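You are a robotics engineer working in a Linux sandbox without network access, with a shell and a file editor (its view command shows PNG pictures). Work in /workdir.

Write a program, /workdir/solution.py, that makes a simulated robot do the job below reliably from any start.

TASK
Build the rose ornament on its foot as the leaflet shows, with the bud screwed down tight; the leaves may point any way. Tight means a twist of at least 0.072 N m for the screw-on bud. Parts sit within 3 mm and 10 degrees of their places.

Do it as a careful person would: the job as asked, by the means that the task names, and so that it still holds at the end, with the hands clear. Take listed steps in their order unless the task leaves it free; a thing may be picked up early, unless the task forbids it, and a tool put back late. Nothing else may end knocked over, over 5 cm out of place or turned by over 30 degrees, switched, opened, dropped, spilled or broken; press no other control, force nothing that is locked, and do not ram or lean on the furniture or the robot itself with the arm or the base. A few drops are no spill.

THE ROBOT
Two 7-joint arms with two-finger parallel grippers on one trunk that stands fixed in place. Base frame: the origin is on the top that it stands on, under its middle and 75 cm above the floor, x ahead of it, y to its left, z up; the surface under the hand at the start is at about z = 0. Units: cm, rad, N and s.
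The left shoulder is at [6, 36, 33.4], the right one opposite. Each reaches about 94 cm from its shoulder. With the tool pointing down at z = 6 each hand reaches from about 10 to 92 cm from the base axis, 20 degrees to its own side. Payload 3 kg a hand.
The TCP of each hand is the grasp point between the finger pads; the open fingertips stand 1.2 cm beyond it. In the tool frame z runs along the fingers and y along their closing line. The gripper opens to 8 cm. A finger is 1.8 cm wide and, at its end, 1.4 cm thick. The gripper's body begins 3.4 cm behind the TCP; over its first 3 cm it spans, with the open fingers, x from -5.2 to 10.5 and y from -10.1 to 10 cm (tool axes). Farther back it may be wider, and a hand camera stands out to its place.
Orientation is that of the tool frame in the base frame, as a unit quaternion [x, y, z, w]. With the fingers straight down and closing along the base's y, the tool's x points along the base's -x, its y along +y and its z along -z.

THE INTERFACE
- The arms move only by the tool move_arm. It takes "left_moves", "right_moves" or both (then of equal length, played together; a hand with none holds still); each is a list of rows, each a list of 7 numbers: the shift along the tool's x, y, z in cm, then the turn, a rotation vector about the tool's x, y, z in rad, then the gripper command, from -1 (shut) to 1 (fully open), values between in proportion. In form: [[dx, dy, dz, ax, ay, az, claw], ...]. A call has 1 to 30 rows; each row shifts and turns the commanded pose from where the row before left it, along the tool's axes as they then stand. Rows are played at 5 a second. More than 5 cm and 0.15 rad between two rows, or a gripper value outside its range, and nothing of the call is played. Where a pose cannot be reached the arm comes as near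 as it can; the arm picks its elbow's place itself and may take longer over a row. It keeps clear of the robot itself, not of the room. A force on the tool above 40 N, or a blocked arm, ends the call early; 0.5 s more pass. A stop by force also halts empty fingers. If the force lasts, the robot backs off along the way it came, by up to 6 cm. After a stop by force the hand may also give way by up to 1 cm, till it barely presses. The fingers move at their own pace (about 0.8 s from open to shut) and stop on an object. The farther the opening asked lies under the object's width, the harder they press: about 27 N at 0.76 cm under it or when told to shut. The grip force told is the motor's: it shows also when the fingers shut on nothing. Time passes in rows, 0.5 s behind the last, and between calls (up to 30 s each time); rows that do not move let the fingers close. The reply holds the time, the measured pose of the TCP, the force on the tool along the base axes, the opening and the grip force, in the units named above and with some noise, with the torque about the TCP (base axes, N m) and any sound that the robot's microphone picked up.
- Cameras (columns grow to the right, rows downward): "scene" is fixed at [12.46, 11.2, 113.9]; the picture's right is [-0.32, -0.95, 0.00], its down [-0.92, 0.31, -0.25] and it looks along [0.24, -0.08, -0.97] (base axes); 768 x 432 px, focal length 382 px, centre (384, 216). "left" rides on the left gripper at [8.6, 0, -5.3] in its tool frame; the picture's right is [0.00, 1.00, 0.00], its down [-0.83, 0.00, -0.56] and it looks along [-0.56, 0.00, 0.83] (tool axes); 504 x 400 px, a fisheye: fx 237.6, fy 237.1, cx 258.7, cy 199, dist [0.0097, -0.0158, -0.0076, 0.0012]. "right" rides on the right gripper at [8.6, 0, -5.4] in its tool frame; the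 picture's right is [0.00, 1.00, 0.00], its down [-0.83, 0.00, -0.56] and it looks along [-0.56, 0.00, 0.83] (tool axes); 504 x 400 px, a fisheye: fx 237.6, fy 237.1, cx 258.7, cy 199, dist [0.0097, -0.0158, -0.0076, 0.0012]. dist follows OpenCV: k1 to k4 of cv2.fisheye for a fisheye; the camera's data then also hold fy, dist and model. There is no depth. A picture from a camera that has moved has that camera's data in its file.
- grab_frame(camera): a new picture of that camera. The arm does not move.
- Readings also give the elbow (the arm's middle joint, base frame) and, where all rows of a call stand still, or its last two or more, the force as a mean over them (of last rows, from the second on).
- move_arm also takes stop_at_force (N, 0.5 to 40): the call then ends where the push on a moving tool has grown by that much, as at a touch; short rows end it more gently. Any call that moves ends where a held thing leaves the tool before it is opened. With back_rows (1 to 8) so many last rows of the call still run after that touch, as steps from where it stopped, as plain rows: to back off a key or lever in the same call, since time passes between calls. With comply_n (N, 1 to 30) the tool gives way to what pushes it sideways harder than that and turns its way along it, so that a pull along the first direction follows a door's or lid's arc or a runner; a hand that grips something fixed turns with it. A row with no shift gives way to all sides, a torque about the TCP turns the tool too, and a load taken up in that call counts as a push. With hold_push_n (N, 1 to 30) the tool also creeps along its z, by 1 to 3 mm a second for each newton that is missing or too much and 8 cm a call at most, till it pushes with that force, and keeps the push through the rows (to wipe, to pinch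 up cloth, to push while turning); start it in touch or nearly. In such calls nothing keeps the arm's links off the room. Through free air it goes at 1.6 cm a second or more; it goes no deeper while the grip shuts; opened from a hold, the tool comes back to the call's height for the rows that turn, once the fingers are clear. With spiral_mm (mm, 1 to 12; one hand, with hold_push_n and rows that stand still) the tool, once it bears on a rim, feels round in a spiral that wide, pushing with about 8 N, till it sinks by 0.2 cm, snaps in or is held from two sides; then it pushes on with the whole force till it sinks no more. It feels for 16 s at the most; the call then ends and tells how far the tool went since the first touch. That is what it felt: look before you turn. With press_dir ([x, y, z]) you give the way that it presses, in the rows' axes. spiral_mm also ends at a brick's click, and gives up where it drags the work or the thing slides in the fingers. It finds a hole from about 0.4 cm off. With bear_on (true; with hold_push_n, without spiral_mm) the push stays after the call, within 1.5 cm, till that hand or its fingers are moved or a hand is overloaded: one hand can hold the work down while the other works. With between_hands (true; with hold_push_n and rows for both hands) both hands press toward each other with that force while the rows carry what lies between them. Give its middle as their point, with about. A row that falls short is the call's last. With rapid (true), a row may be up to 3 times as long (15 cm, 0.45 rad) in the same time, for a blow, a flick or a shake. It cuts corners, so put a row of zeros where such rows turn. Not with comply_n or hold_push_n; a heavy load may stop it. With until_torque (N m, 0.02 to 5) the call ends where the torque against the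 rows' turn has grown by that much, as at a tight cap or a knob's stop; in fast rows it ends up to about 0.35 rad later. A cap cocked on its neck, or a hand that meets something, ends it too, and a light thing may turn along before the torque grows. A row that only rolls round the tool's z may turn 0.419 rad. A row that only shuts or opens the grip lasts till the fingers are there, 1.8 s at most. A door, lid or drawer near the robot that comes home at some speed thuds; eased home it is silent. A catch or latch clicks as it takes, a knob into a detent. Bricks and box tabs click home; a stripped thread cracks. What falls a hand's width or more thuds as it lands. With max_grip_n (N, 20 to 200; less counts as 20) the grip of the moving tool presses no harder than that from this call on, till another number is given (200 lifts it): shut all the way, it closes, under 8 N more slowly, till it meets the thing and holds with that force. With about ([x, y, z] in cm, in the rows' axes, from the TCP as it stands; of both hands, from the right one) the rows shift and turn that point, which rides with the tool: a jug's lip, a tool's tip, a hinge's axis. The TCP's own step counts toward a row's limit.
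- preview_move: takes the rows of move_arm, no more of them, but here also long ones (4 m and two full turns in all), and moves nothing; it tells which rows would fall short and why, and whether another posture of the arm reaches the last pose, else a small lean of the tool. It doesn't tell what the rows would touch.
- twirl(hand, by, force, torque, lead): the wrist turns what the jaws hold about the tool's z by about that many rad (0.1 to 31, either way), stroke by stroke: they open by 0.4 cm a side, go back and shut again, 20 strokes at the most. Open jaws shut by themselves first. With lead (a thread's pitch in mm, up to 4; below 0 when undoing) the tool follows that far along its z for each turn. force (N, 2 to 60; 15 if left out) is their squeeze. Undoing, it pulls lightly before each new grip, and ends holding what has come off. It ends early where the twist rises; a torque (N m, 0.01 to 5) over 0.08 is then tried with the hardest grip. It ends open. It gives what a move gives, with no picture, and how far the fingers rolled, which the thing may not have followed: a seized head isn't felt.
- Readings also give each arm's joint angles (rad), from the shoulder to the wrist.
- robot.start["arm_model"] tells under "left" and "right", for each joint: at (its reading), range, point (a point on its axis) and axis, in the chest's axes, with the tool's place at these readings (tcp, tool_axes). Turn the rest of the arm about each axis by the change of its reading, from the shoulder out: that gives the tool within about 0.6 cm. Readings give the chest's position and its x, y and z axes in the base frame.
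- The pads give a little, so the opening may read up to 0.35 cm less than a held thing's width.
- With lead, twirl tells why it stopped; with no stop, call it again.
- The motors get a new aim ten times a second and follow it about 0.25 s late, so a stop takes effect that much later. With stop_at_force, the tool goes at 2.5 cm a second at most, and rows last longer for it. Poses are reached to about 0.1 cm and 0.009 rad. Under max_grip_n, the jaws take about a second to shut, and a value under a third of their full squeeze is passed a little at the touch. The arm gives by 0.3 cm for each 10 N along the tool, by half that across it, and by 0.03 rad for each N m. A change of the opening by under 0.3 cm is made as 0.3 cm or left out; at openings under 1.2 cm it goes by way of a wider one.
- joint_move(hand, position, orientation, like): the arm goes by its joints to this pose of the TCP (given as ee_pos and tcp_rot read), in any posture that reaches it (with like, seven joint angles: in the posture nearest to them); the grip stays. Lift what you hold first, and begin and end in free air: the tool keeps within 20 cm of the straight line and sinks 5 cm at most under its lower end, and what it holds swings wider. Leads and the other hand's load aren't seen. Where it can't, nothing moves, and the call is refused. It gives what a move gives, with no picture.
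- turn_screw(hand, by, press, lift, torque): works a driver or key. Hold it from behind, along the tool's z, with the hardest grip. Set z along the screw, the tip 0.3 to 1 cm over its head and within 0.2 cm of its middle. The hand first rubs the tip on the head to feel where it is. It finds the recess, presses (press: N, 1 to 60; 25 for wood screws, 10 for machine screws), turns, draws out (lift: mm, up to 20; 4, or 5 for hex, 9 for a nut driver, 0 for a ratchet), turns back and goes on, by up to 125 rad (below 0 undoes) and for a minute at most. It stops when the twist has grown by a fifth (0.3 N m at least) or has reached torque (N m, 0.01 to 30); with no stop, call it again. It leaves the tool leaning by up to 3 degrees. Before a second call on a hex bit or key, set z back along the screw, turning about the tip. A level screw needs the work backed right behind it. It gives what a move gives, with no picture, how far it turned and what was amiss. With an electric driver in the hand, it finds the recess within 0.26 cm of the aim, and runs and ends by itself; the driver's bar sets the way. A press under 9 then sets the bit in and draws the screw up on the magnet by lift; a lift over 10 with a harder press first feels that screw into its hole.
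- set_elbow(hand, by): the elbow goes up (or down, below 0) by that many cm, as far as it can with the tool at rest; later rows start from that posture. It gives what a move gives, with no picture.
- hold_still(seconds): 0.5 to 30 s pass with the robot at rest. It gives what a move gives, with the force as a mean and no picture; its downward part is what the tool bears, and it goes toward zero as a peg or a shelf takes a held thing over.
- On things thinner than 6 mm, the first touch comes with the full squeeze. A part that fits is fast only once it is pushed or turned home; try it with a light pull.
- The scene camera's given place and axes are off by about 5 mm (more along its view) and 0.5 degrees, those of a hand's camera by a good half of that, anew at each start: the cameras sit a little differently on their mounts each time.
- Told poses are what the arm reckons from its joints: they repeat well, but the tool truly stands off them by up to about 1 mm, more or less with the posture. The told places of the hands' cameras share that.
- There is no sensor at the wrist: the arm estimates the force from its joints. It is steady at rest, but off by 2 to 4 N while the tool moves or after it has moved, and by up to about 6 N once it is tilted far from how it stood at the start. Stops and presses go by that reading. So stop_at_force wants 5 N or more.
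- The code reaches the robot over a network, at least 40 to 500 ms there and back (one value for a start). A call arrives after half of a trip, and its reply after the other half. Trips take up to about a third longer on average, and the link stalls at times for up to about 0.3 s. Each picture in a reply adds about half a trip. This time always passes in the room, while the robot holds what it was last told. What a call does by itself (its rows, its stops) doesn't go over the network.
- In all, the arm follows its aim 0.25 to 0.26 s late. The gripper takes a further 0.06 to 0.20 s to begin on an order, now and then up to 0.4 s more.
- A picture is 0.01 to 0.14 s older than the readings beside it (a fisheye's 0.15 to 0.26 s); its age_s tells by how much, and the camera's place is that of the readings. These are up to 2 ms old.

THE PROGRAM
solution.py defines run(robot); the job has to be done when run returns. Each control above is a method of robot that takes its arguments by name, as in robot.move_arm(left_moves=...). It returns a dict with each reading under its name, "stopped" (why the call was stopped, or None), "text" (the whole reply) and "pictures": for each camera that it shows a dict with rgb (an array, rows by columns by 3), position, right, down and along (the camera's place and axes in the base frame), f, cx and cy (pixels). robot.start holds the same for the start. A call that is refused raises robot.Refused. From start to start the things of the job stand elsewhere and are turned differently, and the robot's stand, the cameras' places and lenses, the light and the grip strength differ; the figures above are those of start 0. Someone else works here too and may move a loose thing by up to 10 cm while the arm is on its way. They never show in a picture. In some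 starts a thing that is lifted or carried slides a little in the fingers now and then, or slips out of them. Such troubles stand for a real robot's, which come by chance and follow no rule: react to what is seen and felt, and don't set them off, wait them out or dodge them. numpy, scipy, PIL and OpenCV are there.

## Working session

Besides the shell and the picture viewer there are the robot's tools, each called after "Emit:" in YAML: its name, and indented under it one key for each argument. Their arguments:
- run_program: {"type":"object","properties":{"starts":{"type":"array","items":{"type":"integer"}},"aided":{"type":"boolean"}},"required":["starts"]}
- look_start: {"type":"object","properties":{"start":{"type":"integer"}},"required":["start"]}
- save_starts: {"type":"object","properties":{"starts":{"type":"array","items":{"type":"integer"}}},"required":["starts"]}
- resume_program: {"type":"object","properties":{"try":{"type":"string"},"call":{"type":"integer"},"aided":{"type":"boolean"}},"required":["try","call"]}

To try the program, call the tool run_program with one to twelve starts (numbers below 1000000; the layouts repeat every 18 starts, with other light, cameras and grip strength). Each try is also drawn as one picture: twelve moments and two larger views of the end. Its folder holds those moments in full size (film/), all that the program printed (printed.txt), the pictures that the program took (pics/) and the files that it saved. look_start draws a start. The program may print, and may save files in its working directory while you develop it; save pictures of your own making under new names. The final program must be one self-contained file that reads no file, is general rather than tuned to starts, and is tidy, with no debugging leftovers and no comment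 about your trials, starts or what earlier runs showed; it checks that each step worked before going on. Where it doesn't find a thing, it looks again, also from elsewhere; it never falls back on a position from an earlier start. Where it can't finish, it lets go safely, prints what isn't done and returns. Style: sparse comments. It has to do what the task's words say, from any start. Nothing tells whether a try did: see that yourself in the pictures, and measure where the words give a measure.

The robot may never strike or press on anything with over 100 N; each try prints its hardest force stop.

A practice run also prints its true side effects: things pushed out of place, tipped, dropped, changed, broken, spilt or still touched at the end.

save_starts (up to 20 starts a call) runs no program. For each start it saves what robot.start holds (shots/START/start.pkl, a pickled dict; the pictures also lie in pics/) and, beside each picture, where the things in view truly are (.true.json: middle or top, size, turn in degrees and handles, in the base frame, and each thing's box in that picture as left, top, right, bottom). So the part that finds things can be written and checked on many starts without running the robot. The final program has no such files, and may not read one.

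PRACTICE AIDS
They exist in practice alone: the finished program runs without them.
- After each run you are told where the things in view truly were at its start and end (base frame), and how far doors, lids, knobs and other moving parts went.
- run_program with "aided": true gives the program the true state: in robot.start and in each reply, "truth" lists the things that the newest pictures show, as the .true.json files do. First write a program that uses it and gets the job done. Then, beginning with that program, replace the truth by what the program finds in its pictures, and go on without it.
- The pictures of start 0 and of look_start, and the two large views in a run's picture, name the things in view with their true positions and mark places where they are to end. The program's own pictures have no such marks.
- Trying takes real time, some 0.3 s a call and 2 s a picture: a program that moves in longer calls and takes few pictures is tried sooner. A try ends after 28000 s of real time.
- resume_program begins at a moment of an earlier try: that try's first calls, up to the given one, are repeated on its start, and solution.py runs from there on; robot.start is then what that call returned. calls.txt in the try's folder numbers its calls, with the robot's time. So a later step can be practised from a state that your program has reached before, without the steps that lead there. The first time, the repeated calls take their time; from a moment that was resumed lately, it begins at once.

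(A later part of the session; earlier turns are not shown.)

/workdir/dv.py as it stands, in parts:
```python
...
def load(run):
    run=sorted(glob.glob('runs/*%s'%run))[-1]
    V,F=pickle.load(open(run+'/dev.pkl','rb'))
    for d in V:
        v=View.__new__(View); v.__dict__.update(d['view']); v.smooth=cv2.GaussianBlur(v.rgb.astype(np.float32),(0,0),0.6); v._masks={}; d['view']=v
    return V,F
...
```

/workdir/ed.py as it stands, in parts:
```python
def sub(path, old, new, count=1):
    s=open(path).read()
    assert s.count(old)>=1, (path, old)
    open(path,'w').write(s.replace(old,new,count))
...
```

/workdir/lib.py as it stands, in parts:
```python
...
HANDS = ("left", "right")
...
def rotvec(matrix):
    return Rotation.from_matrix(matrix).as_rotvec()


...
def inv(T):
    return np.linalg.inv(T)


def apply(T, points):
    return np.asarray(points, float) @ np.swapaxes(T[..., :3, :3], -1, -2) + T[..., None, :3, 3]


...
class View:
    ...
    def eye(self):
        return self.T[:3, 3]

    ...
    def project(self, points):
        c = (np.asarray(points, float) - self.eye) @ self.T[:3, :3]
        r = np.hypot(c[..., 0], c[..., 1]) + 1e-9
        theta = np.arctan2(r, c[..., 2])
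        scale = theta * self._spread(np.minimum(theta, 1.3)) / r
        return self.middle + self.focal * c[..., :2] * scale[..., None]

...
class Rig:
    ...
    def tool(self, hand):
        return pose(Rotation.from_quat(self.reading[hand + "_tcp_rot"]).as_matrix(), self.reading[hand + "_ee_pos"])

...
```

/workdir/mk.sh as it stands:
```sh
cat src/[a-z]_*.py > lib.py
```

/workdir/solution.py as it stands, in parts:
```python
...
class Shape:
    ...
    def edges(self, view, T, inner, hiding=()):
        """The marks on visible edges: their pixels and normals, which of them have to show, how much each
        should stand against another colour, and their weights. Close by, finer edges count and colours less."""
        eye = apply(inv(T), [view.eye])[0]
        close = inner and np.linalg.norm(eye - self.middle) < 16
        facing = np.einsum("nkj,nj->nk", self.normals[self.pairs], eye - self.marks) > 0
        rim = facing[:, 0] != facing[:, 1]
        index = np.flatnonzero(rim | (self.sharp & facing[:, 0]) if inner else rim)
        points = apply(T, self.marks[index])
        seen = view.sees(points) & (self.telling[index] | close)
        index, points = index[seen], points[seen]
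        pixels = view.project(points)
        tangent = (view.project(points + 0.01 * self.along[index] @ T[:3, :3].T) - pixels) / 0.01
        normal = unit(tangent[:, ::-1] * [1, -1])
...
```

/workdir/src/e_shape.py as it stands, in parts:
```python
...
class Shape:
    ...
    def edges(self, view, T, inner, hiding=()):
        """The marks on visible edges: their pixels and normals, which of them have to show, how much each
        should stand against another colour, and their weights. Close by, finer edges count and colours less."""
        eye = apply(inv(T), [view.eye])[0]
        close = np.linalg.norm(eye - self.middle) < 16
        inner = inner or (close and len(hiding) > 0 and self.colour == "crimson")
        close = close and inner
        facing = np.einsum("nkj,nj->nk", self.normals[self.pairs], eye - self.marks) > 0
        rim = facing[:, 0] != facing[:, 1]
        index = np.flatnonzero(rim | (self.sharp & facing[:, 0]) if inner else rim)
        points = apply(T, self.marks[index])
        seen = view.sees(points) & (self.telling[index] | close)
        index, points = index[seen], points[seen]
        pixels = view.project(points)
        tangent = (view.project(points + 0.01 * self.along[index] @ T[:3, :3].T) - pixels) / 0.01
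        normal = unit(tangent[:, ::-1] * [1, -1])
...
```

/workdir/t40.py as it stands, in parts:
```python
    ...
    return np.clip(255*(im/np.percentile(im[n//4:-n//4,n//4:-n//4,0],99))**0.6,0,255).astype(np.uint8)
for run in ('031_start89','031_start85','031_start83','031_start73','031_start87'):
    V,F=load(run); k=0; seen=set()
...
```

```bash
cd /workdir; cat src/k_job.py
```

```text
Pick = namedtuple("Pick", "hand grasp posture lift")
NEAR, CRAMPED = 3.5, 4
# A bud that lies nearer than this to the stem would be hemmed in by the leaves and petals.
HEMMED = 17.5


class Job:
    """Builds the rose, part by part."""

    def __init__(self, robot):
        self.rig = Rig(robot)
        self.table = Table(self.rig)
        self.way_out = dict.fromkeys(HANDS, ())
        self.held = None
        self.failed, self.put = [], {}
        self.early_shifts, self.tight = 0, False

    def go(self, hand, *way, **options):
        rig = self.rig
        if not rig.line(hand, *way, **options) and (rig.reading["stopped"] or not rig.line(hand, way[-1], **options)):
            raise Trouble("the %s hand did not get there: %s" % (hand, rig.reading["stopped"] or "it fell short"))

    def feel(self, hand, goal, step=0.3):
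        """Goes gently toward the goal until something is in the way. Returns how much was left to go."""
        left = gap(self.rig.tool(hand), goal)[0]
        for _ in range(4):
            self.rig.line(hand, goal, step=step, stop_at_force=6)
            before, left = left, gap(self.rig.tool(hand), goal)[0]
            if not self.rig.reading["stopped"] or left < 0.15 or before - left < 0.2:
                break
        return left

    def leave(self, hand):
        way, self.way_out[hand] = self.way_out[hand], ()
        if len(way):
            self.go(hand, *way)

    def placings(self, name, G, opening):
        """For each turn on the stem: the part's pose at height zero, and how far down the hand can take it."""
        table = self.table
        yaws = np.arange(5) * FIFTH if SHAPES[name].fold == 5 else np.arange(0, 360, 20) * DEG
        seats = np.array([table.foot @ pose(rot(yaw * Z)) for yaw in yaws])
        if name in WALLS:
            return seats, np.full(len(seats), SEAT[name] + 0.1)
        heights = np.array([19, 18, 16.8]) if name == "bud" else np.append(np.arange(18, SEAT[name] + 0.3, -0.6), SEAT[name] + 0.1)
        tools = np.array([at_height(seats, z) @ G for z in heights])
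        clear = (hand_gap(tools, opening, table.solids(name)) > 0.25) & (hand_bottom(tools, opening) > 2)
        count = np.logical_and.accumulate(clear, 0).sum(0)
        lowest = np.append(np.inf, heights)[count]
        good = lowest <= (heights[-1] if name == "bud" else SHOULDER - 1.2)
        return seats[good], lowest[good]

    def over(self, seats, G):
        """The tool's poses with the part just over the ornament, and a little off from there."""
        above = at_height(seats, self.table.top() + 1.5) @ G
        return above, shifted(backed(above, 4), 2.5 * Z)

    def plan_place(self, hand, name, G, placings):
        """The easiest of the placings: its cost, the posture to begin in, the part's pose and its lowest height."""
        rig, (seats, lowest) = self.rig, placings
        if not len(seats):
            return np.inf, None, None, None
        above, ready = self.over(seats, G)
        down = at_height(seats, lowest) @ G
        q, found = rig.arms[hand].postures(ready)
        passed, good = rig.follow(hand, q, [above, (above + down) / 2, down])
        cost = rig.effort(hand, q) + rig.arms[hand].strain(passed[:, -1]) + 0.05 * (lowest - SEAT[name])
        cost[~(found & good) | (rig.clearance(hand, passed[:, -1], True, True) < 0.5)] = np.inf
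        i = cost.argmin()
        return cost[i], q[i], seats[i], lowest[i]

    def roomy(self, name, T, grasps, around):
        """Those of the grasps of the part at T that the hand has room for, each after its cost."""
        floor, lying = BOARD * (apply(T, SHAPES[name].points)[:, 2].min() > 0.5), abs(T[2, 2]) < 0.7
        for grasp in grasps:
            tool = T @ grasp.tool
            back = max(0, floor + 0.3 - hand_bottom(tool, grasp.opening)) / max(-tool[2, 2], 0.01)
            if tool[2, 2] > -0.45 or back > (0.75 if grasp.width > 1 else 0.3):
                continue
            tool = backed(tool, back)
            cost = crowding([backed(tool, by) for by in (0, NEAR / 2, NEAR)], grasp.opening, *around)
            if np.isfinite(cost):
                cost += grasp.cost + 0.5 * back + self.mistrust(tool) + abs(tool[2, 1]) * (grasp.width > 1) * lying
                yield cost, grasp._replace(tool=inv(T) @ tool)

    def mistrust(self, tool):
        return sum(2 for failed in self.failed if np.all(np.less(gap(failed, tool), (1.5, 0.3))))

    def lifts(self, T):
        """The ways up from a part, as shifts: straight, higher than the ornament, or away from an arm's base."""
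        up, high = (max(2, z - T[2, 3]) * Z for z in (11, self.table.top() + 4))
        if T[2, 3] > 6:
            return [high]
        away = min((T[:3, 3] - arm.shoulder for arm in self.rig.arms.values()), key=np.linalg.norm) * [1, 1, 0]
        asides = [9 * rot(turn * Z) @ unit(away) for turn in (0, 0.9, -0.9) if np.linalg.norm(away) < 28]
        return [up, high] + [up + aside for aside in asides]

    def reachings(self, T, options, around):
        """Which arm can carry out each option: a cost, a grasp and three poses to pass. The easiest come first."""
        if not options:
            return []
        rig, picks = self.rig, {}
        near, tools, ends = np.swapaxes([way for _, _, way in options], 0, 1)
        for lift, hand in itertools.product(self.lifts(T), HANDS):
            arm, hover = rig.arms[hand], shifted(near, lift)
            q, found = arm.postures(hover)
            passed, good = rig.follow(hand, q, [(hover + near) / 2, near, tools, ends, shifted(ends, lift)])
            room = np.min([rig.clearance(hand, passed[:, k], True, True) for k in (0, 2, 3)], 0)
            effort = rig.effort(hand, q) + arm.strain(passed[:, 2]) + 0.04 * np.linalg.norm(lift)
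            for i in np.flatnonzero(found & good & (room > 0.3) & np.isfinite(effort)):
                (cost, grasp, _), known = options[i], picks.get((hand, i), (np.inf,))
                if cost + effort[i] < known[0]:
                    way = np.array([shifted(P, share * lift) for P in (near[i], ends[i]) for share in (0.3, 0.65, 1)])
                    cost += effort[i] + 0.5 * crowding(way, grasp.opening, *around)
                    picks[hand, i] = min(known, (cost, Pick(hand, grasp, q[i], lift)), key=first)
        return sorted(picks.values(), key=first)

    def pickings(self, name, T, grasps, most=None):
        """The good ones among the ways to take the part at T, as (cost, pick)."""
        around = self.table.around(name, T)
        options = [(cost, grasp, [backed(T @ grasp.tool, NEAR), T @ grasp.tool, shifted(T @ grasp.tool, 1.5 * Z)])
                   for cost, grasp in itertools.islice(self.roomy(name, T, grasps, around), most)]
        picks = self.reachings(T, options, around)
        return [pick for pick in picks if pick[0] < picks[0][0] + 4]

    def plan_drag(self, name, T):
        """A fingertip's touch on top of the part, whose kind is the shift that draws it to where there is room."""
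        solids, clutter = around = self.table.around(name, T)
        cloud, middle = apply(T, SHAPES[name].cloud), middle_of(name, T) * [1, 1, 0]
        central = np.linalg.norm(cloud[:, :2] - middle[:2], axis=1) < 1.7
        top, others = middle + cloud[central, 2].max() * Z, cKDTree(np.concatenate(around)[:, :2])
        shifts = []
        for far, turn in itertools.product((4.5, 9)[:1 + (cloud[:, 2].min() > 0.5)], range(0, 360, 20)):
            by = far * heading(turn * DEG)
            rooms = others.query((cloud + np.linspace(0, 1, 8)[:, None, None] * by)[..., :2])[0].min(1)
            if rooms.min() > min(0.8, rooms[0] - 0.1):
                cost = min((cost for cost, _ in self.roomy(name, shifted(T, by), plain_grasps(name), around)), default=6)
                shifts.append((cost - 0.3 * rooms[-1] + 0.1 * far, by))
        # A fingertip may come twice as deep into the clutter's rim as a grasp.
        around, options = (np.concatenate([solids, cloud[~central]]), clutter[::2]), []
        tools = shifted(touches(), top)
        tools = ((crowding([tool], 8, *around), tool) for tool in tools[hand_bottom(tools, 8) > BOARD + 0.4])
        tools = itertools.islice(((room + self.mistrust(tool), tool) for room, tool in tools if np.isfinite(room)), 150)
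        for (cost, by), (room, tool) in itertools.product(sorted(shifts, key=first)[:5], tools):
            way = np.array([shifted(tool, 2 * Z), tool, shifted(tool, by / 2), shifted(tool, by)])
            if np.isfinite(cost := cost + room + crowding(way, 8, *around)):
                options.append((cost, Grasp(by, inv(T) @ tool, 8, 8, 0), way[[0, 1, 3]]))
        picks = self.reachings(T, options, around)
        if not picks:
            raise Trouble("there is no way to get at the %s" % name)
        return picks[0][1]

    def plan_pick(self, name, T):
        """The easiest grasp with which the part can also be put on the stem, after its cost."""
        nominal = {grasp.kind: grasp for grasp in GRASPS[name]}
        placings, costs, best = {}, {}, (np.inf, None)
        for cost, pick in self.pickings(name, T, plain_grasps(name)):
            if cost >= best[0]:
                break
            grasp = nominal[pick.grasp.kind]
            if grasp.kind not in placings:
                placings[grasp.kind] = self.placings(name, grasp.tool, grasp.opening)
            key = pick.hand, grasp.kind
            if key not in costs:
                costs[key] = self.plan_place(pick.hand, name, grasp.tool, placings[grasp.kind])[0]
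            if cost + costs[key] < best[0]:
                best = cost + costs[key], pick
        return best

    def plan_shift(self, name, T):
        """A grasp, and the posture and pose in which it lays the part down where it is easy to take."""
        rig, table, shape = self.rig, self.table, SHAPES[name]
        picks = self.pickings(name, T, plain_grasps(name))
        if shape.fold == 0 and (not picks or picks[0][0] > CRAMPED):
            picks += self.pickings(name, T, sweeps(name, T), 80)
        if not picks:
            return ()
        attitudes = [levelled(shape, T, 0)] + [np.eye(4)] * int(name != "bud" and T[2, 2] < 0.7)
        options = []
        for (cost, place), U, yaw in itertools.product(table.free_places(name), attitudes, range(0, 360, 45)):
            rest = pose(rot(yaw * DEG * Z), place) @ shifted(U, middle_of(name, U) * [-1, -1, 0])
            options.append((cost + self.plan_pick(name, rest)[0], rest))
        worth = np.array([cost for cost, _ in options if np.isfinite(cost)])
        rests = np.array([rest for cost, rest in options if np.isfinite(cost)])
        points, best = np.concatenate([table.solids(name), table.clutter]), (np.inf,)
        for cost, pick in sorted(picks, key=first)[:24]:
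            if not len(rests) or cost + worth.min() > best[0]:
                break
            tools, opening = rests @ inv(pick.grasp.sweep) @ pick.grasp.tool, pick.grasp.opening
            q, found = rig.arms[pick.hand].postures(at_height(tools, 15))
            passed, good = rig.follow(pick.hand, q, [at_height(tools, 9), tools])
            good &= found & (hand_bottom(tools, opening) > 0.1) & (hand_gap(tools, opening, points) > 1)
            good &= rig.clearance(pick.hand, passed[:, -1], True, True) > 0.3
            total = np.where(good, cost + worth + rig.effort(pick.hand, q), np.inf)
            i = total.argmin()
            best = min(best, (total[i], pick, q[i], rests[i]), key=first)
        return best[1:]

    def take(self, name, T, pick):
        """Grips the part and lifts it. Returns the tool's pose in the part's axes."""
        rig, table, shape = self.rig, self.table, SHAPES[name]
        hand, grasp = pick.hand, pick.grasp
        rig.use(hand)
        rig.travel(hand, pick.posture)
        rig.jaws(hand, grasp.opening)
        self.way_out[hand] = [rig.tool(hand)]
        if self.feel(hand, backed(T @ grasp.tool, NEAR), 0.5) > 0.5:
            self.failed.append(T @ grasp.tool)
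            raise Trouble("something is in the way to the %s" % name)
        U = table.confirm(name, T, rig.look(hand))
        goal = U @ grasp.tool
        self.failed.append(goal)
        self.way_out[hand] = [backed(goal, NEAR), *self.way_out[hand]]
        self.go(hand, backed(goal, NEAR - 0.5))
        if self.feel(hand, goal) > 0.7:
            raise Trouble("the fingers can't get round the %s" % name)
        self.held = hand, name, rig.tool(hand), grasp.opening
        width = rig.jaws(hand, 0, max_grip_n=20)
        if rig.reading["stopped"] or abs(width - grasp.width) > 0.6:
            self.let_go()
            raise Trouble("the fingers missed the %s" % name)
        tool = rig.tool(hand)
        G = inv(U @ grasp.sweep) @ tool
        del table.loose[name]
        table.refresh()
        rig.load[hand] = apply(inv(G), shape.cloud[::1 + len(shape.cloud) // 60])
        away = table.from_stem(name, U)
        far = np.linalg.norm(away)
        lifted = shifted(tool, 1.5 * Z + max(0, 7.5 + shape.radius - far) * (far > 3) * unit(away))
        self.way_out[hand] = [shifted(lifted, pick.lift)]
        self.go(hand, shifted(tool, 1.5 * Z), lifted, step=0.5)
        self.go(hand, self.way_out[hand].pop(), step=2)
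        self.failed.pop()
        return self.in_hand(hand, name, G, rig.look(hand))

    def in_hand(self, hand, name, G, view):
        """How the part now sits in the hand."""
        shape, expected = SHAPES[name], view.tool @ inv(G)
        T, score = fit(shape, expected, [view], (5, 3, 2, 2), KNOWN)
        U, freer = fit(shape, expected, [view], (14, 9, 6, 3, 2, 2), (0.8, 0.8, 0.8, 0.3, 0.3, 0.3))
        if freer > score + 0.08:
            T, score = U, freer
        if score < 0.55:
            raise Trouble("the %s does not sit in the hand as it should" % name)
        return inv(T) @ view.tool

    def let_go(self, opening=None):
        hand, _, _, wide = self.held
        self.rig.jaws(hand, opening or wide)
        self.held = self.rig.load[hand] = None

    def set_down(self, goal):
        """Lowers what is held to where the tool's goal has it rest, lets go and draws back."""
        hand = self.held[0]
        self.way_out[hand] = [self.rig.tool(hand)]
        self.go(hand, shifted(goal, 2.5 * Z), step=1.5)
        self.feel(hand, goal)
        tool = self.rig.tool(hand)
        self.way_out[hand] = [backed(tool, NEAR), at_height(backed(tool, NEAR), 16)]
        self.let_go()
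        self.leave(hand)
        return tool

    def drag(self, name, T):
        """Draws a part that can't be gripped out of its corner, with a fingertip on its top."""
        rig, (hand, touch, posture, lift) = self.rig, self.plan_drag(name, T)
        tool, by = T @ touch.tool, touch.kind
        self.failed.append(tool)
        rig.use(hand)
        rig.travel(hand, posture)
        rig.jaws(hand, 8)
        self.way_out[hand] = [shifted(tool, 2 * Z), rig.tool(hand)]
        if self.feel(hand, shifted(tool, 2 * Z), 0.5) > 0.5 or not 0.2 < self.feel(hand, shifted(tool, -0.8 * Z), 0.2) < 1.5:
            raise Trouble("the fingertip does not get on the %s" % name)
        tool = shifted(rig.tool(hand), -0.15 * Z * (abs(T[2, 2]) < 0.7))
        rig.line(hand, tool, shifted(tool, by), step=0.4, stop_at_force=20)
        self.way_out[hand] = [shifted(rig.tool(hand), 1.5 * Z), shifted(rig.tool(hand), lift)]
        self.table.loose[name] = [(0, shifted(T, (rig.tool(hand) - tool)[:3, 3] * [1, 1, 0]))]
        self.table.refresh()
        self.leave(hand)

    def shift(self, name, T):
        """Lays the part down elsewhere."""
        if not (plan := self.plan_shift(name, T)):
            return self.drag(name, T)
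        pick, q, rest = plan
        G = self.take(name, T, pick)
        self.rig.travel(pick.hand, q)
        G = self.in_hand(pick.hand, name, G, self.rig.look(pick.hand))
        self.table.loose[name] = [(0, self.set_down(rest @ G) @ inv(G))]
        self.table.refresh()

    def put_on(self, name, pick, G):
        """Threads the held part on the stem and lets it go."""
        rig, table, hand = self.rig, self.table, pick.hand
        cost, q, seat, lowest = self.plan_place(hand, name, G, self.placings(name, G, pick.grasp.opening))
        if not np.isfinite(cost):
            raise Trouble("the %s can't be put on as it is held" % name)
        turn = inv(table.foot) @ seat
        rig.travel(hand, q)
        view = rig.look(hand)
        G = self.in_hand(hand, name, G, view)
        table.track_foot(view, [(SHAPES[name], view.tool @ inv(G))])
        above, ready = self.over(table.foot @ turn, G)
        self.way_out[hand] = [above, ready]
        self.go(hand, above, step=1.5)
        self.put[name] = at_height(turn, SEAT[name])
        self.thread(hand, name, turn, G, lowest)
        out = backed(rig.tool(hand), 4.0 * (pick.grasp.width < 1))
        self.way_out[hand] = [out, at_height(out, max(ready[2, 3], table.top() + 10))]
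        self.let_go(1.4 if name in WALLS else None)
        self.leave(hand)

    def thread(self, hand, name, turn, G, lowest):
        """Lowers the part on the stem, feeling for the stem's end and then for its flats."""
        rig, table = self.rig, self.table
        at_top = [pose(None, aside) for aside in (spiral(0.1, 30) if name == "bud" else spiral(0.2, 12))]
        at_shoulder = [pose(None, aside) for aside in spiral(0.055, 36)]
        if SHAPES[name].fold == 5:
            at_shoulder = [pose(None, aside) for aside in spiral(0.1, 20)]
            at_shoulder[8:8] = [pose(rot(sign * angle * DEG * Z)) for angle in (7, 14, 21, 28, 35) for sign in (1, -1)]
        through = STEM_TOP - 0.25 if name == "bud" else max(lowest + 0.25, SHOULDER - 0.8)
        foot = centre = table.foot
        start, deepest = STEM_TOP + 0.4, (np.inf, foot)
        while True:
            self.go(hand, at_height(foot @ turn, start) @ G, step=0.5)
            self.feel(hand, at_height(foot @ turn, lowest) @ G, 0.25)
            reached = (rig.tool(hand) @ inv(G))[2, 3]
            if reached < through:
                table.foot = foot
                return
            on_top = reached > STEM_TOP - 0.25
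            if not on_top and start > STEM_TOP:
                centre, start = foot, SHOULDER + 0.9
            deepest = min(deepest, (reached, pose(centre[:3, :3], foot[:3, 3])), key=first)
            tries = at_top if on_top else at_shoulder
            if not tries:
                raise Trouble("the %s does not go on the stem" % name)
            change = tries.pop(0)
            foot = (centre if change[:3, 3].any() else deepest[1]) @ change
            self.go(hand, at_height(rig.tool(hand) @ inv(G), max(start, reached + 0.3)) @ G, step=0.5)
            G = self.in_hand(hand, name, G, rig.look(hand))

    def add(self, name):
        table = self.table
        if name in self.put:
            elsewhere = dict(table.loose)
            if table.on_stem(name, table.foot @ self.put[name]):
                return
            table.loose = elsewhere | table.loose
        T = table.inspect(name)
        pick = self.plan_pick(name, T)[1]
        if pick is None:
            return self.shift(name, T)
        self.put_on(name, pick, self.take(name, T, pick))
        if not table.on_stem(name, table.foot @ self.put[name]):
            raise Trouble("the %s is not in its place" % name)

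    def screw(self):
        """Screws the bud down from above, then tightens it while pressing the foot to the table."""
        rig, table = self.rig, self.table
        grip = table.on_axis(table.built["bud"][2, 3] + 5.0)
        tools = np.array([pose(rot(yaw * DEG * Z) @ DOWN, grip) for yaw in range(0, 360, 20)])
        options = []
        for hand in HANDS:
            q, found = rig.arms[hand].postures(backed(tools, 6))
            middle = (rig.arms[hand].low[6] + rig.arms[hand].high[6]) / 2
            cost = np.where(found, rig.effort(hand, q) + 0.5 * (q[:, 6] - middle) ** 2, np.inf)
            options += [(c, hand, posture, tool) for c, posture, tool in zip(cost, q, tools)]
        cost, hand, q, tool = min(options, key=first)
        if not np.isfinite(cost):
            raise Trouble("no hand gets over the bud")
        rig.use(hand)
        rig.travel(hand, q)
        rig.jaws(hand, 5)
        table.track_foot(rig.look(hand))
        tool[:2, 3] = table.foot[:2, 3]
        self.go(hand, backed(tool, 4))
        self.way_out[hand] = [backed(tool, 8)]
        if self.feel(hand, tool) > 0.4:
            raise Trouble("the fingers can't get round the bud")
        for _ in range(7):
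            rig.reading = rig.robot.twirl(hand=hand, by=14, force=15, torque=0.06, lead=1.4)
            if rig.reading["stopped"]:
                break
        self.way_out[hand] = [backed(rig.tool(hand), 8)]
        rig.jaws(hand, 4.8)
        rig.roll(hand, q[6])
        tool = pose(frame(-Z, rig.tool(hand)[:3, 1]), table.on_axis(SEAT["bud"] + 5.1))
        self.way_out[hand] = [backed(tool, 8)]
        tight = self.tighten(hand, tool)
        self.leave(hand)
        del table.built["bud"]
        if not (table.on_stem("bud", table.foot @ self.put["bud"]) and table.built["bud"][2, 3] < SEAT["bud"] + 0.25 and tight):
            raise Trouble("the bud is not screwed down")
        self.tight = True

    def tighten(self, hand, tool):
        """True once a fresh grip meets the full twist as soon as it turns."""
        rig, tight = self.rig, False
        for _ in range(12):
            self.go(hand, tool, step=1.0)
            if abs(rig.jaws(hand, 0, max_grip_n=45) - 3.0) < 0.5:
                rig.play(hand, [[0] * 6 + [-1]] * 8, hold_push_n=12)
                rig.play(hand, [[0, 0, 0, 0, 0, 0.04, -1]] * 30, hold_push_n=12, until_torque=0.2)
                tight = "torque" in (rig.reading["stopped"] or "") and gap(rig.tool(hand), tool)[1] < 0.18
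            rig.jaws(hand, 4.8)
            if tight:
                break
        return tight

    def recover(self):
        """Puts back what is held and takes the hands out of the work."""
        rig = self.rig
        if self.held:
            hand, _, origin, _ = self.held
            if rig.opening(hand) > 0.12 and rig.load[hand] is not None:
                self.leave(hand)
                hover = at_height(origin, max(16, origin[2, 3] + 9))
                if gap(at_height(rig.tool(hand), hover[2, 3]), hover)[0] > 1:
                    rig.travel(hand, rig.arms[hand].postures([hover])[0][0])
                self.set_down(origin)
            else:
                self.let_go()
        for hand in HANDS:
            self.leave(hand)

    def step(self, name):
        """The next thing to do, with the named part next in turn."""
        bud = self.table.loose.get("bud")
        hemmed = bud and np.linalg.norm(self.table.from_stem("bud", bud[0][1])) < HEMMED
        if name is None:
            self.screw()
        elif name != "bud" and hemmed and self.early_shifts < 3:
            self.early_shifts += 1
            self.shift("bud", self.table.inspect("bud"))
        else:
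            self.add(name)

    def run(self):
        rig, table = self.rig, self.table
        for hand in HANDS:
            rig.line(hand, at_height(rig.tool(hand), 42))
        steps, known = Counter(), False
        while not self.tight:
            name = next((name for name in SEAT if name not in table.built), None)
            steps[name] += 1
            if steps[name] > 10:
                return self.give_up()
            try:
                if not known:
                    self.recover()
                    table.survey()
                    known = True
                self.step(name)
            except Trouble as trouble:
                print("Trouble:", trouble)
                known = False
        self.withdraw()
        print("The rose is built and its bud is tight.")

    def withdraw(self):
        for hand in HANDS:
            with suppress(Trouble):
                self.rig.use(hand)

    def give_up(self):
        with suppress(Trouble):
            self.recover()
        if self.held:
            hand = self.held[0]
            self.feel(hand, at_height(self.rig.tool(hand), 1.5), 0.5)
            self.let_go()
            self.rig.line(hand, shifted(self.rig.tool(hand), 12 * Z))
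        self.withdraw()
        missing = [name for name in SEAT if name not in self.table.built]
        print("Not done: " + "".join("the %s is not on the stem, " % name for name in missing) + "the bud is not tight.")


def run(robot):
    Job(robot).run()
```

```bash
cd /workdir; cat x_dev.py; cat dv.py; cat rb.py; cat t41.py; cat t42.py; cat ed.py
```

```text
# ---- development harness (not part of the solution) ----
import sys, time, pickle, traceback
np.set_printoptions(precision=2, suppress=True, linewidth=220)
TRUE = {'ornament foot':'foot','long stem sleeve':'long sleeve','leaf collar':'leaf collar','short stem sleeve':'short sleeve','sepal star':'sepal star','large petal cup':'large cup','medium petal cup':'medium cup','small petal cup':'small cup','screw-on bud':'bud'}
DEV = dict(views=[], truth={}, fits=[], clock=0)
_run = run
def _callers(n=2, skip=2):
    f = sys._getframe(skip); out = []
    while f and len(out) < n:
        if not f.f_code.co_name.startswith(('<', '_')): out.append(f.f_code.co_name)
        f = f.f_back
    return '<'.join(out)
def _name(shape): return next(n for n, s in SHAPES.items() if s is shape)
def _err(name, T):
    t = DEV['truth'].get(name)
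    if t is None: return ''
    sh = SHAPES[name]; c = middle_of(name, T)
    if name == 'foot': c = T[:3, 3] + 8.7 * Z
    c0 = np.array(t['centre'], float)
    if sh.fold == 5:
        R = rot(t['yaw'] * DEG * Z); p = apply(T, sh.points) @ R; c = R @ ((p.min(0) + p.max(0)) / 2) if t['tilt'] < 3 else c
    s = 'err %s tilt %.0f/%s' % (c - c0, math.degrees(angle_between(T[:3, 2], Z)), t['tilt'])
    if sh.fold == 5 or name == 'foot': s += ' dyaw %.0f' % wrap(math.degrees(math.atan2(T[1, 0], T[0, 0])) - t['yaw'] - 18, 72)
    return s
def _wrap_fit(fn, score_first):
    def g(shape, T, views, *a, **k):
        r = fn(shape, T, views, *a, **k)
        U, sc = r[::-1] if score_first else r
        who = _callers(3)
        if not who.startswith('judged') and 'find<' not in who and not who.endswith('find'):
            name = _name(shape)
            ids = [next((i for i, v in enumerate(DEV['views']) if v['view'] is w), -1) for w in views]
            DEV['fits'].append((who, name, U, ids, sc))
            d = gap(T, U)
            print('   fit#%d %s %s v%s %.2f moved %.2f/%.1f %s' % (len(DEV['fits']) - 1, who.rsplit('<', 1)[0], name, ids, sc, d[0], math.degrees(d[1]), _err(name, U)))
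        return r
    return g
fit = _wrap_fit(fit, False); settle = _wrap_fit(settle, True)
class Spy:
    def __init__(s, robot): s._r = robot; s.start = robot.start; s.Refused = robot.Refused; s.n = 0
    def __getattr__(s, k):
        f = getattr(s._r, k)
        def g(**a):
            s.n += 1
            try: r = f(**a)
            except s.Refused as e:
                print('  REFUSED', k, _callers(4), e, a.get('hand'), np.array(a.get('like', 0)), np.array(a.get('position', 0))); raise
            DEV['clock'] = r.get('clock', 0); DEV['calls'] = s.n
            if k == 'grab_frame' or r.get('truth'):
                for t in r.get('truth') or []:
                    if t['name'] in TRUE: DEV['truth'][TRUE[t['name']]] = t
            h = s.h = a.get('hand') or ('left' if 'left_moves' in a else 'right' if 'right_moves' in a else getattr(s, 'h', 'left'))
            extra = [l for l in r['text'].split('\n') if l.startswith(('sound', 'heard', 'fingers')) or 'sound' in l or 'thud' in l]
            if r.get('stopped') or extra or _callers(1) in ('tighten',) or 'drag' in _callers(4) or (k == 'move_arm' and 'max_grip_n' in a) or 'until_torque' in a:
                print('  call %d %s %s %s F%s M%s w%s %s %s' % (s.n, k, _callers(4), np.array(r.get(h + '_ee_pos', 0)), r.get(h + '_wrist_force'), r.get(h + '_moment'), r.get(h + '_grip_width'), (r.get('stopped') or '')[:110], extra))
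            return r
        return g
_look = Rig.look
def look(self, hand):
    v = _look(self, hand); DEV['views'].append(dict(view=v, hand=hand, who=_callers(3), truth=dict(DEV['truth'])))
    for d in DEV['views'][:-16]: d['view'].smooth = d['view']._masks = None
    return v
Rig.look = look
def _trace(cls, name, show=lambda r: ''):
    f = getattr(cls, name)
    def g(self, *a, **k):
        print('%s %s  t=%.0f call %s cpu %.0f' % (name, [x for x in a if isinstance(x, str)], DEV['clock'], DEV.get('calls'), time.process_time()))
        r = f(self, *a, **k)
        if show(r): print('  ->', show(r))
        return r
    g.__name__ = '_' + name; g.__code__ = g.__code__.replace(co_name='_g')
    setattr(cls, name, g)
_trace(Job, 'add'); _trace(Job, 'shift'); _trace(Job, 'plan_shift', lambda p: p and '%s %s rest %s axis %s' % (p[0].hand, p[0].grasp.kind, p[2][:3, 3], p[2][:3, 2])); _trace(Job, 'screw'); _trace(Job, 'recover'); _trace(Table, 'survey')
_trace(Job, 'thread'); _trace(Job, 'plan_drag', lambda p: '%s by %s lift %s q %s' % (p.hand, p.grasp.kind, p.lift, p.posture))
_take = Job.take
def take(self, name, T, p):
    print('take %s: %s kind %s sweep %.1f/%.2f lift %s q %s' % (name, p.hand, p.grasp.kind, *gap(p.grasp.sweep, np.eye(4)), p.lift, p.posture)); return _take(self, name, T, p)
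take.__code__ = take.__code__.replace(co_name='_t'); Job.take = take
_recover = Job.recover
DEV['states'] = []
def _rec(self):
    DEV['states'].append(pickle.dumps(dict(table={k: v for k, v in self.table.__dict__.items() if k != 'rig'}, reading={k: v for k, v in self.rig.reading.items() if k.startswith(HANDS)}, failed=self.failed, put=self.put, held=self.held, load=self.rig.load, mount=self.rig.mount, tint=self.rig.table_tint, calls=DEV.get('calls'))))
    if len(DEV['states']) > MAXT + 1: raise RuntimeError('too many troubles')
    return _recover(self)
Job.recover = _rec
MAXT = 7
def run(robot):
    sys.stdout = open('log.txt', 'w', buffering=1)
    try:
        _run(Spy(robot))
    except Exception:
        traceback.print_exc(file=sys.stdout)
    print('END t=%.0f cpu %.0f' % (DEV['clock'], time.process_time()), {n: (t['centre'], t['yaw'], t['tilt'], t['foot_top_z'][0]) for n, t in DEV['truth'].items()})
    V = [dict(d, view={k: x for k, x in d['view'].__dict__.items() if k not in ('smooth', '_masks')}) for d in DEV['views']]
    pickle.dump((V, DEV['fits']), open('dev.pkl', 'wb')); pickle.dump(DEV['states'], open('states.pkl', 'wb'))
import pickle,sys,glob
from lib import *
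from PIL import Image
np.set_printoptions(precision=2, suppress=True, linewidth=200)
def load(run):
    run=sorted(glob.glob('runs/*%s'%run))[-1]
    V,F=pickle.load(open(run+'/dev.pkl','rb'))
    for d in V:
        v=View.__new__(View); v.__dict__.update(d['view']); v.smooth=cv2.GaussianBlur(v.rgb.astype(np.float32),(0,0),0.6); v._masks={}; d['view']=v
    return V,F
def overlay(view,items,centre=None,half=None,n=380,inner=True):
    if centre is None:
        M=np.array([[-n/400,0,n/2+n/400*252],[0,-n/400,n]]); k=1
    else:
        c=view.project(centre); h=half/np.linalg.norm(centre-view.eye)*view.focal[0]*1.05
        k=n/(2*h); M=np.array([[-k,0,n/2+k*c[0]],[0,-k,n/2+k*c[1]]])
    im=cv2.warpAffine(view.rgb,M,(n,n),flags=cv2.INTER_CUBIC)
    for sh,T in items:
        idx,px,nr,out,con,w=sh.edges(view,T,inner,[i for i in items if i[0] is not sh])
        for p,o in zip(px@M[:,:2].T+M[:,2],out):
            cv2.circle(im,(int(p[0]*16),int(p[1]*16)),12,(255,255,0) if o else (0,255,255),-1,cv2.LINE_AA,4)
    return im
def sheet(ims,path='m0.png',cols=4):
    ims=list(ims); 
    while len(ims)%cols and len(ims)>cols: ims.append(ims[0]*0)
    Image.fromarray(np.vstack([np.hstack(ims[i:i+cols]) for i in range(0,len(ims),cols)])).save(path)
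if __name__=='__main__':
    V,F=load(sys.argv[1]); ims=[]
    for a in sys.argv[2:]:
        if a[0]=='v': ims.append(overlay(V[int(a[1:])]['view'],[])); continue
        who,name,T,ids,sc=F[int(a)]
        sh=SHAPES[name]
        for i in ids:
            if i<0: continue
            if name=='foot': ims.append(overlay(V[i]['view'],[(sh,T),(SHAPES['stem'],T)]))
            else: ims.append(overlay(V[i]['view'],[(sh,T)],middle_of(name,T),sh.radius*1.15+0.7))
    sheet(ims)
from dv import *
from t_plan import Fake
def rebuild(run, layout, k):
    """State of the job after survey number k of that run (parts built as the fits tell)."""
    V,F=load(run)
    job=Job(Fake(layout)); t=job.table
    idx=[i for i,d in enumerate(V) if d['who'].startswith('survey')]
    groups=np.split(idx,np.flatnonzero(np.diff(idx)>1)+1)
    g=groups[k]; g=g[-8:]
    last=g[-1]
    foot=None
    for who,name,T,ids,sc in F:
        if ids and max(ids)<=last+3 and min(ids)>=0:
            if name=='foot' and 'measure' in who: foot=T
    t.foot=pose(rot(yaw_of(foot)*Z),foot[:3,3]*[1,1,0])
    best={}
    for who,name,T,ids,sc in F:
        if ids and max(ids)<=last and who.startswith('on_stem') and sc>best.get(name,0.6):
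            best[name]=sc; t.built[name]=at_height(inv(t.foot)@T,SEAT[name])
    s=Survey([V[i]['view'] for i in g])
    t.loose=s.find([n for n in SEAT if n not in t.built],t.ornament(),[])
    c=s.clutter(t.points()[::3]); bases=np.array([a.shoulder[:2] for a in job.rig.arms.values()])
    t.clutter=c[np.linalg.norm(c[:,None,:2]-bases,axis=-1).min(1)>11]; t.uneven=s.uneven()
    for h in HANDS: job.rig.reading[h+'_joint angles']=list(job.rig.rest(h,0))
    t.refresh()
    return job,V,F,len(groups)
def topmap(job,path='m0.png',extra=()):
    t=job.table; im=np.full((90*6,160*6,3),255,np.uint8)
    def px(p): return (int((80-p[1])*6),int((84-p[0])*6))
    for p in t.uneven: cv2.circle(im,px(p),2,(220,220,160),-1)
    for p in t.clutter[np.argsort(t.clutter[:,2])]: cv2.circle(im,px(p),3,(int(200-p[2]*6),)*3,-1)
    for p in t.points(): cv2.circle(im,px(p),1,(255,0,0),-1)
    for p in extra: cv2.circle(im,px(p),6,(0,0,255),2)
    Image.fromarray(im).save(path)

def state(run,k):
    d=sorted(glob.glob('runs/*%s'%run))[-1]
    s=pickle.loads(pickle.load(open(d+'/states.pkl','rb'))[k])
    job=Job(Fake(int(d.split('start')[1])%18)); job.table.__dict__.update(s['table']); job.rig.reading.update(s['reading'])
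    job.failed,job.put,job.held,job.rig.load=s['failed'],s['put'],s['held'],s['load']
    job.table.refresh(); return job
def terms(rig,hand,q):
    arm,twin=rig.arms[hand],rig.arms[other(hand)]
    b=arm.balls(np.atleast_2d(q)); r,l=arm.radius,arm.link
    def bt(a,ra,c,rc): return (np.linalg.norm(a[:,:,None]-c[:,None],axis=-1)-ra[:,None]-rc).min()
    tb=twin.balls(rig.joints(other(hand)))
    ob=rig.obstacles.query(b[:,l>=3])[0]-r[l>=3]; i=np.unravel_index(ob.argmin(),ob.shape)[1]
    return 'self %.1f twin %.1f twinbase %.1f mast %.1f table %.1f obst %.1f(link %d r%.1f)'%(bt(b[:,l>=6],r[l>=6],b[:,l<=2],r[l<=2]),bt(b[:,l>=2],r[l>=2],tb[:,twin.link>0],twin.radius[twin.link>0]),bt(b[:,l>=2],r[l>=2],tb[:,twin.link==0],twin.radius[twin.link==0]),bt(b[:,l>=2],r[l>=2],MAST[None],np.full(len(MAST),5.)),(b[:,l>=3,2]-r[l>=3]).min(),ob.min(),l[l>=3][i],r[l>=3][i])
def why(job,name,T):
    rig,table=job.rig,job.table
    lowest=apply(T,SHAPES[name].points)[:,2].min(); floor=BOARD if lowest>0.5 else 0
    parts,clutter=table.points(without=name)[::2],table.clutter
    C=Counter(); tools=[]; kinds=[]
    for U,g in itertools.product(same_poses(name,T),GRASPS[name]):
        tool=U@g.tool
        if tool[2,2]>-0.5: C['flat']+=1; continue
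        back=max(0,floor+0.3-hand_bottom(tool,g.opening))/-tool[2,2]
        if back>(0.75 if g.width>1 else 0.3): C['floor']+=1; continue
        tool=backed(tool,back); near=backed(tool,NEAR)
        way=np.array([tool,backed(tool,NEAR/2),near]+[shifted(P,z*Z) for P in (tool,near) for z in (3,7,12)])
        if hand_gap(way,g.opening,parts).min()<=0.2: C['parts']+=1; continue
        if hand_gap(way[:3],g.opening,clutter).min()+0.5<=0.2: C['clutter']+=1; continue
        tools.append(tool); kinds.append(g.kind)
    print(name,T[:3,3],T[:3,2],dict(C),len(tools),'left')
    if not tools: return
    tools=np.array(tools)
    for h in HANDS:
        near=backed(tools,NEAR); hover=at_height(near,15*np.ones(len(tools)))
        q,f=rig.arms[h].postures(hover)
        passed,good=rig.follow(h,q,[(hover+near)/2,near,tools,at_height(tools,hover[:,2,3])])
        c1=rig.clearance(h,q,alone=True); c2=rig.clearance(h,passed[:,2],True,True)
        print(' ',h,'ik',f.sum(),'follow',(f&good).sum(),'hover ok',(f&good&(c1>0.5)).sum(),'low ok',(f&good&(c2>0.3)).sum())
        sc=np.where(f&good,np.minimum(c1,c2),-99)
        for i in np.argsort(-sc)[:2]:
            if sc[i]>-99: print('    ',kinds[i],'%.1f %.1f'%(c1[i],c2[i]),terms(rig,h,q[i]))
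from dv import *
from multiprocessing import Pool
def terr(name,T,tr):
    t=tr.get(name)
    return '%s t%.0f/%s'%(middle_of(name,T)-t['centre'],math.degrees(angle_between(T[:3,2],Z)),t['tilt'])
def one(run):
    V,F=load(run); foot=None; built={}; out=[]; last={}; seen=set()
    for k,(who,name,T,vs,sc) in enumerate(F):
        if name=='foot' and sc>0.6: foot=pose(rot(yaw_of(T)*Z),T[:3,3]*[1,1,0])
        if who.startswith('on_stem') and sc>0.6: built[name]=T
        if who.startswith('in_hand') and vs[0] not in seen and vs[0]>=0:
            seen.add(vs[0]); v=V[vs[0]]['view']
            if who.startswith('in_hand<put_on') and name in ('bud',):
                orn=[(SHAPES['foot'],foot),(SHAPES['stem'],foot)]+[(SHAPES[n],U) for n,U in built.items() if n!=name]
                E=v.tool@inv(last[name]); s='%s #%d %s'%(run[-7:],k,name[:5])
                for hid in ((),orn):
                    A,a=fit(SHAPES[name],E,[v],(5,3,2,2),KNOWN,hid); B,b=fit(SHAPES[name],E,[v],(14,9,6,3,2,2),(0.8,0.8,0.8,0.3,0.3,0.3),hid)
                    s+=' | %.2f %.2f(%.1f/%.0f)'%(a,b,gap(B,E)[0],math.degrees(gap(B,E)[1]))
                out.append(s+' '+terr(name,A,V[vs[0]]['truth']))
            last[name]=inv(T)@v.tool
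    return '\n'.join(out)
if __name__=='__main__':
    runs=[r[5:] for r in sorted(glob.glob('runs/031*')+glob.glob('runs/028*'))]
    with Pool(2) as P:
        for r in P.imap(one,runs): print(r)
from dv import *
ims=[]
for run,a,b in (('031_start89',56,57),('031_start83',61,62),('031_start73',95,96),('031_start73',108,109)):
    V,F=load(run)
    for i in (a,b):
        v=V[i]['view']; c=v.project(apply(v.tool,[[0.8,0,-0.6]]))[0]; k=2.4
        M=np.array([[k,0,190-k*c[0]],[0,k,190-k*c[1]]]); im=cv2.warpAffine(v.rgb,M,(380,380),flags=cv2.INTER_CUBIC)
        im=np.clip(255*(im/np.percentile(im[120:260,120:260,0],99))**0.7,0,255).astype(np.uint8)
        for y in range(10,380,20): cv2.line(im,(170,y),(210,y),(0,255,0),1)
        ims.append(im); t=V[i]['truth']['bud']
        print(run,i,apply(inv(v.tool),[t['centre']]),t['tilt'],v.tool[:3,2],v.opening)
sheet(ims)
def sub(path, old, new, count=1):
    s=open(path).read()
    assert s.count(old)>=1, (path, old)
    open(path,'w').write(s.replace(old,new,count))
def between(path, a, b, new):
    s=open(path).read(); i=s.index(a); j=s.index(b,i) if b else len(s)
    open(path,'w').write(s[:i]+new+s[j:])
```

```bash
cd /workdir; python3 - <<'E'
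from ed import *
sub('src/e_shape.py','''        close = np.linalg.norm(eye - self.middle) < 16
        inner = inner or (close and len(hiding) > 0 and self.colour == "crimson")
        close = close and inner
''','''        close = inner and np.linalg.norm(eye - self.middle) < 16
''')
E
./mk.sh; python3 t42.py; cat > t43.py <<'E'
from dv import *
for run,a,b in (('031_start89',56,57),('031_start83',61,62),('031_start73',95,96),('031_start73',108,109)):
    V,F=load(run)
    for i in (a,b):
        v=V[i]['view']; c=inv(v.tool)@v.told
        print(run,i,V[i]['hand'],V[i]['who'],c[:3,3],np.degrees(rotvec(c[:3,:3])),v.project(apply(v.tool,[[0.8,0,-0.6]]))[0])
E
python3 t43.py
```

```text
031_start89 56 [[-1.4  -0.02  0.62]] 89 [-0.33 -0.07 -0.94] 3.06
031_start89 57 [[-1.34 -0.01  0.67]] 1 [-0.7   0.62 -0.34] 3.06
031_start83 61 [[-1.22  0.07  0.64]] 89 [-0.29 -0.18 -0.94] 3.04
031_start83 62 [[-1.25 -0.02  0.75]] 1 [-0.31 -0.89 -0.34] 3.04
031_start73 95 [[-1.19  0.13  0.65]] 89 [ 0.16  0.28 -0.95] 3.04
031_start73 96 [[-1.23  0.12  0.69]] 1 [-0.56 -0.76 -0.34] 3.04
031_start73 108 [[-1.33  0.11  0.51]] 89 [ 0.15  0.27 -0.95] 3.04
031_start73 109 [[-1.04  0.12  0.66]] 2 [-0.54 -0.77 -0.34] 3.02
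031_start89 56 left take<add<step [ 8.72  0.02 -5.39] [-26.75 -26.82  87.13] [253.31 304.32]
031_start89 57 left put_on<add<step [ 8.55  0.05 -5.47] [-26.81 -26.82  87.06] [252.21 300.17]
031_start83 61 right take<add<step [ 8.6   0.08 -5.54] [-26.82 -26.68  87.06] [256.64 302.4 ]
031_start83 62 right put_on<add<step [ 8.76 -0.06 -5.41] [-26.81 -26.78  87.08] [260.77 307.44]
031_start73 95 right take<add<step [ 8.62 -0.01 -5.56] [-26.87 -26.81  87.05] [258.15 292.91]
031_start73 96 right put_on<add<step [ 8.76 -0.04 -5.41] [-26.75 -26.84  86.94] [258.88 297.83]
031_start73 108 right take<add<step [ 8.64 -0.   -5.55] [-26.77 -26.74  87.05] [258.08 293.62]
031_start73 109 right put_on<add<step [ 8.78 -0.   -5.41] [-26.85 -26.79  87.05] [258.07 298.16]
```

View /workdir/m0.png

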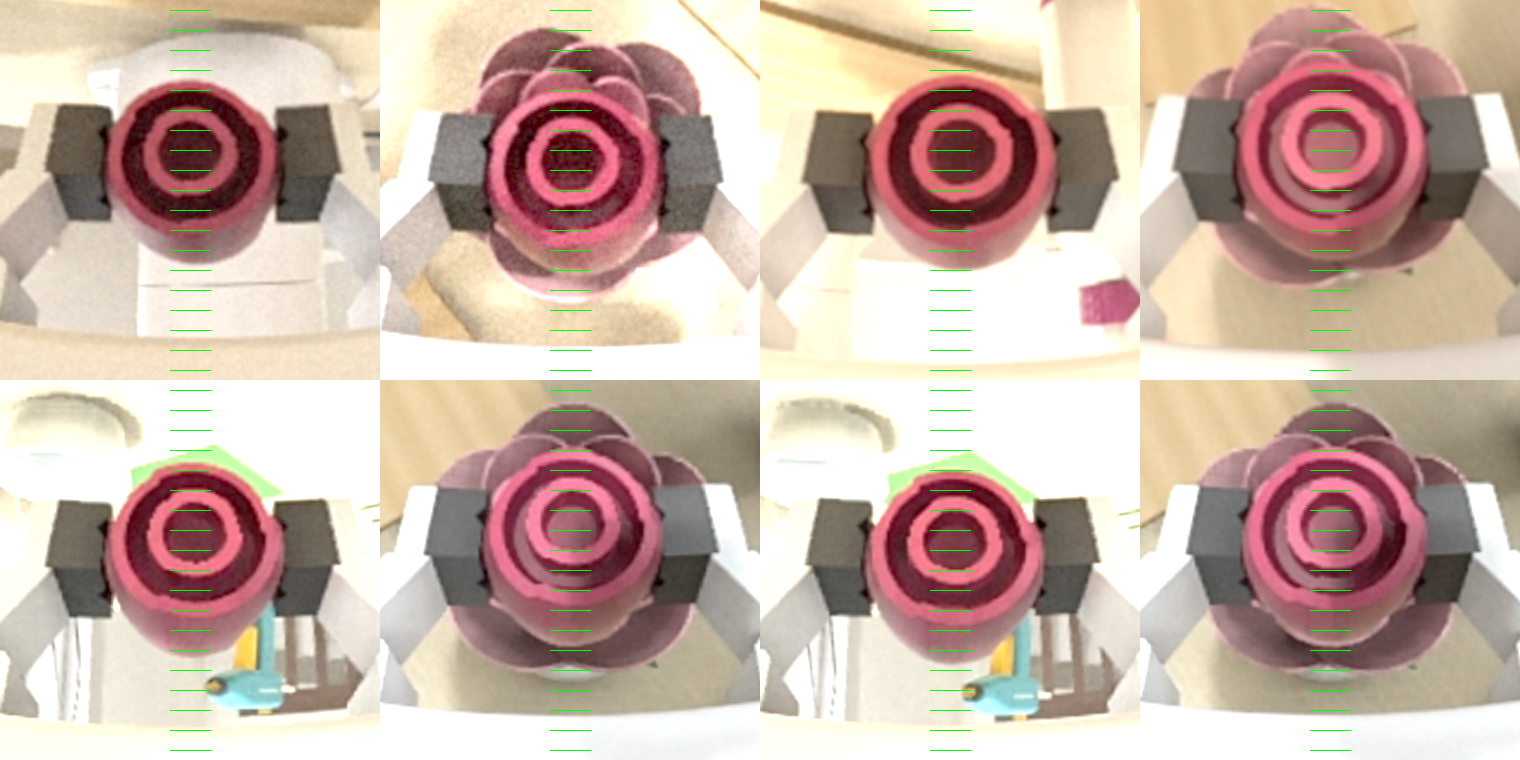

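```bash
cd /workdir; cat > t44.py <<'E'
from dv import *
for run in ('031_start89','031_start83','031_start73','031_start85'):
    V,F=load(run)
    for h in HANDS:
        vs=[d['view'] for d in V if d['hand']==h]
        C=np.array([inv(v.tool)@v.told for v in vs]); R=np.array([v.tool[:3,:3] for v in vs])
        p=C[:,:3,3]
        # p = c + R^T b
        A=np.concatenate([np.tile(np.eye(3),(len(vs),1,1)),np.swapaxes(R,1,2)],2).reshape(-1,6)
        x=np.linalg.lstsq(A,p.ravel(),rcond=None)[0]
        r=(A@x-p.ravel()).reshape(-1,3)
        rv=np.degrees(rotvec(np.swapaxes(C[:,:3,:3],1,2)@C[0,:3,:3]))
        print(run,h,len(vs),'std',np.round(p.std(0),3),'c',x[:3],'b',x[3:],'res',np.round(r.std(0),3),'rot std',rv.std(0),'mount',(inv(vs[-1].told)@vs[-1].T)[:3,3])
E
python3 t44.py
```

```text
031_start89 left 39 std [0.07 0.04 0.03] c [ 8.62 -0.   -5.42] b [ 0.08 -0.   -0.04] res [0.02 0.01 0.01] rot std [0.05 0.05 0.05] mount [ 0.11 -0.27 -0.32]
031_start89 right 39 std [0.05 0.06 0.02] c [ 8.62 -0.   -5.42] b [0.05 0.05 0.12] res [0.01 0.02 0.01] rot std [0.06 0.05 0.05] mount [ 0.11 -0.01  0.4 ]
031_start83 left 41 std [0.04 0.05 0.03] c [ 8.62  0.   -5.42] b [-0.03 -0.06 -0.04] res [0.02 0.01 0.02] rot std [0.04 0.04 0.04] mount [ 0.24 -0.26 -0.14]
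031_start83 right 47 std [0.07 0.05 0.04] c [ 8.62 -0.   -5.41] b [ 0.04 -0.06  0.13] res [0.02 0.01 0.01] rot std [0.06 0.05 0.03] mount [ 0.07 -0.03  0.47]
031_start73 left 65 std [0.04 0.04 0.02] c [ 8.62  0.   -5.42] b [-0.07 -0.02 -0.04] res [0.01 0.02 0.01] rot std [0.04 0.05 0.05] mount [ 0.13 -0.06 -0.34]
031_start73 right 113 std [0.07 0.05 0.06] c [ 8.62 -0.   -5.42] b [-0.03 -0.06  0.11] res [0.02 0.02 0.02] rot std [0.05 0.05 0.05] mount [ 0.16 -0.2  -0.53]
031_start85 left 51 std [0.04 0.05 0.02] c [ 8.63  0.   -5.43] b [-0.   -0.07 -0.05] res [0.02 0.01 0.02] rot std [0.06 0.06 0.06] mount [0.06 0.01 0.37]
031_start85 right 46 std [0.06 0.05 0.04] c [ 8.62  0.01 -5.42] b [ 0.05 -0.06  0.11] res [0.02 0.02 0.01] rot std [0.06 0.05 0.05] mount [0.38 0.21 0.22]
```

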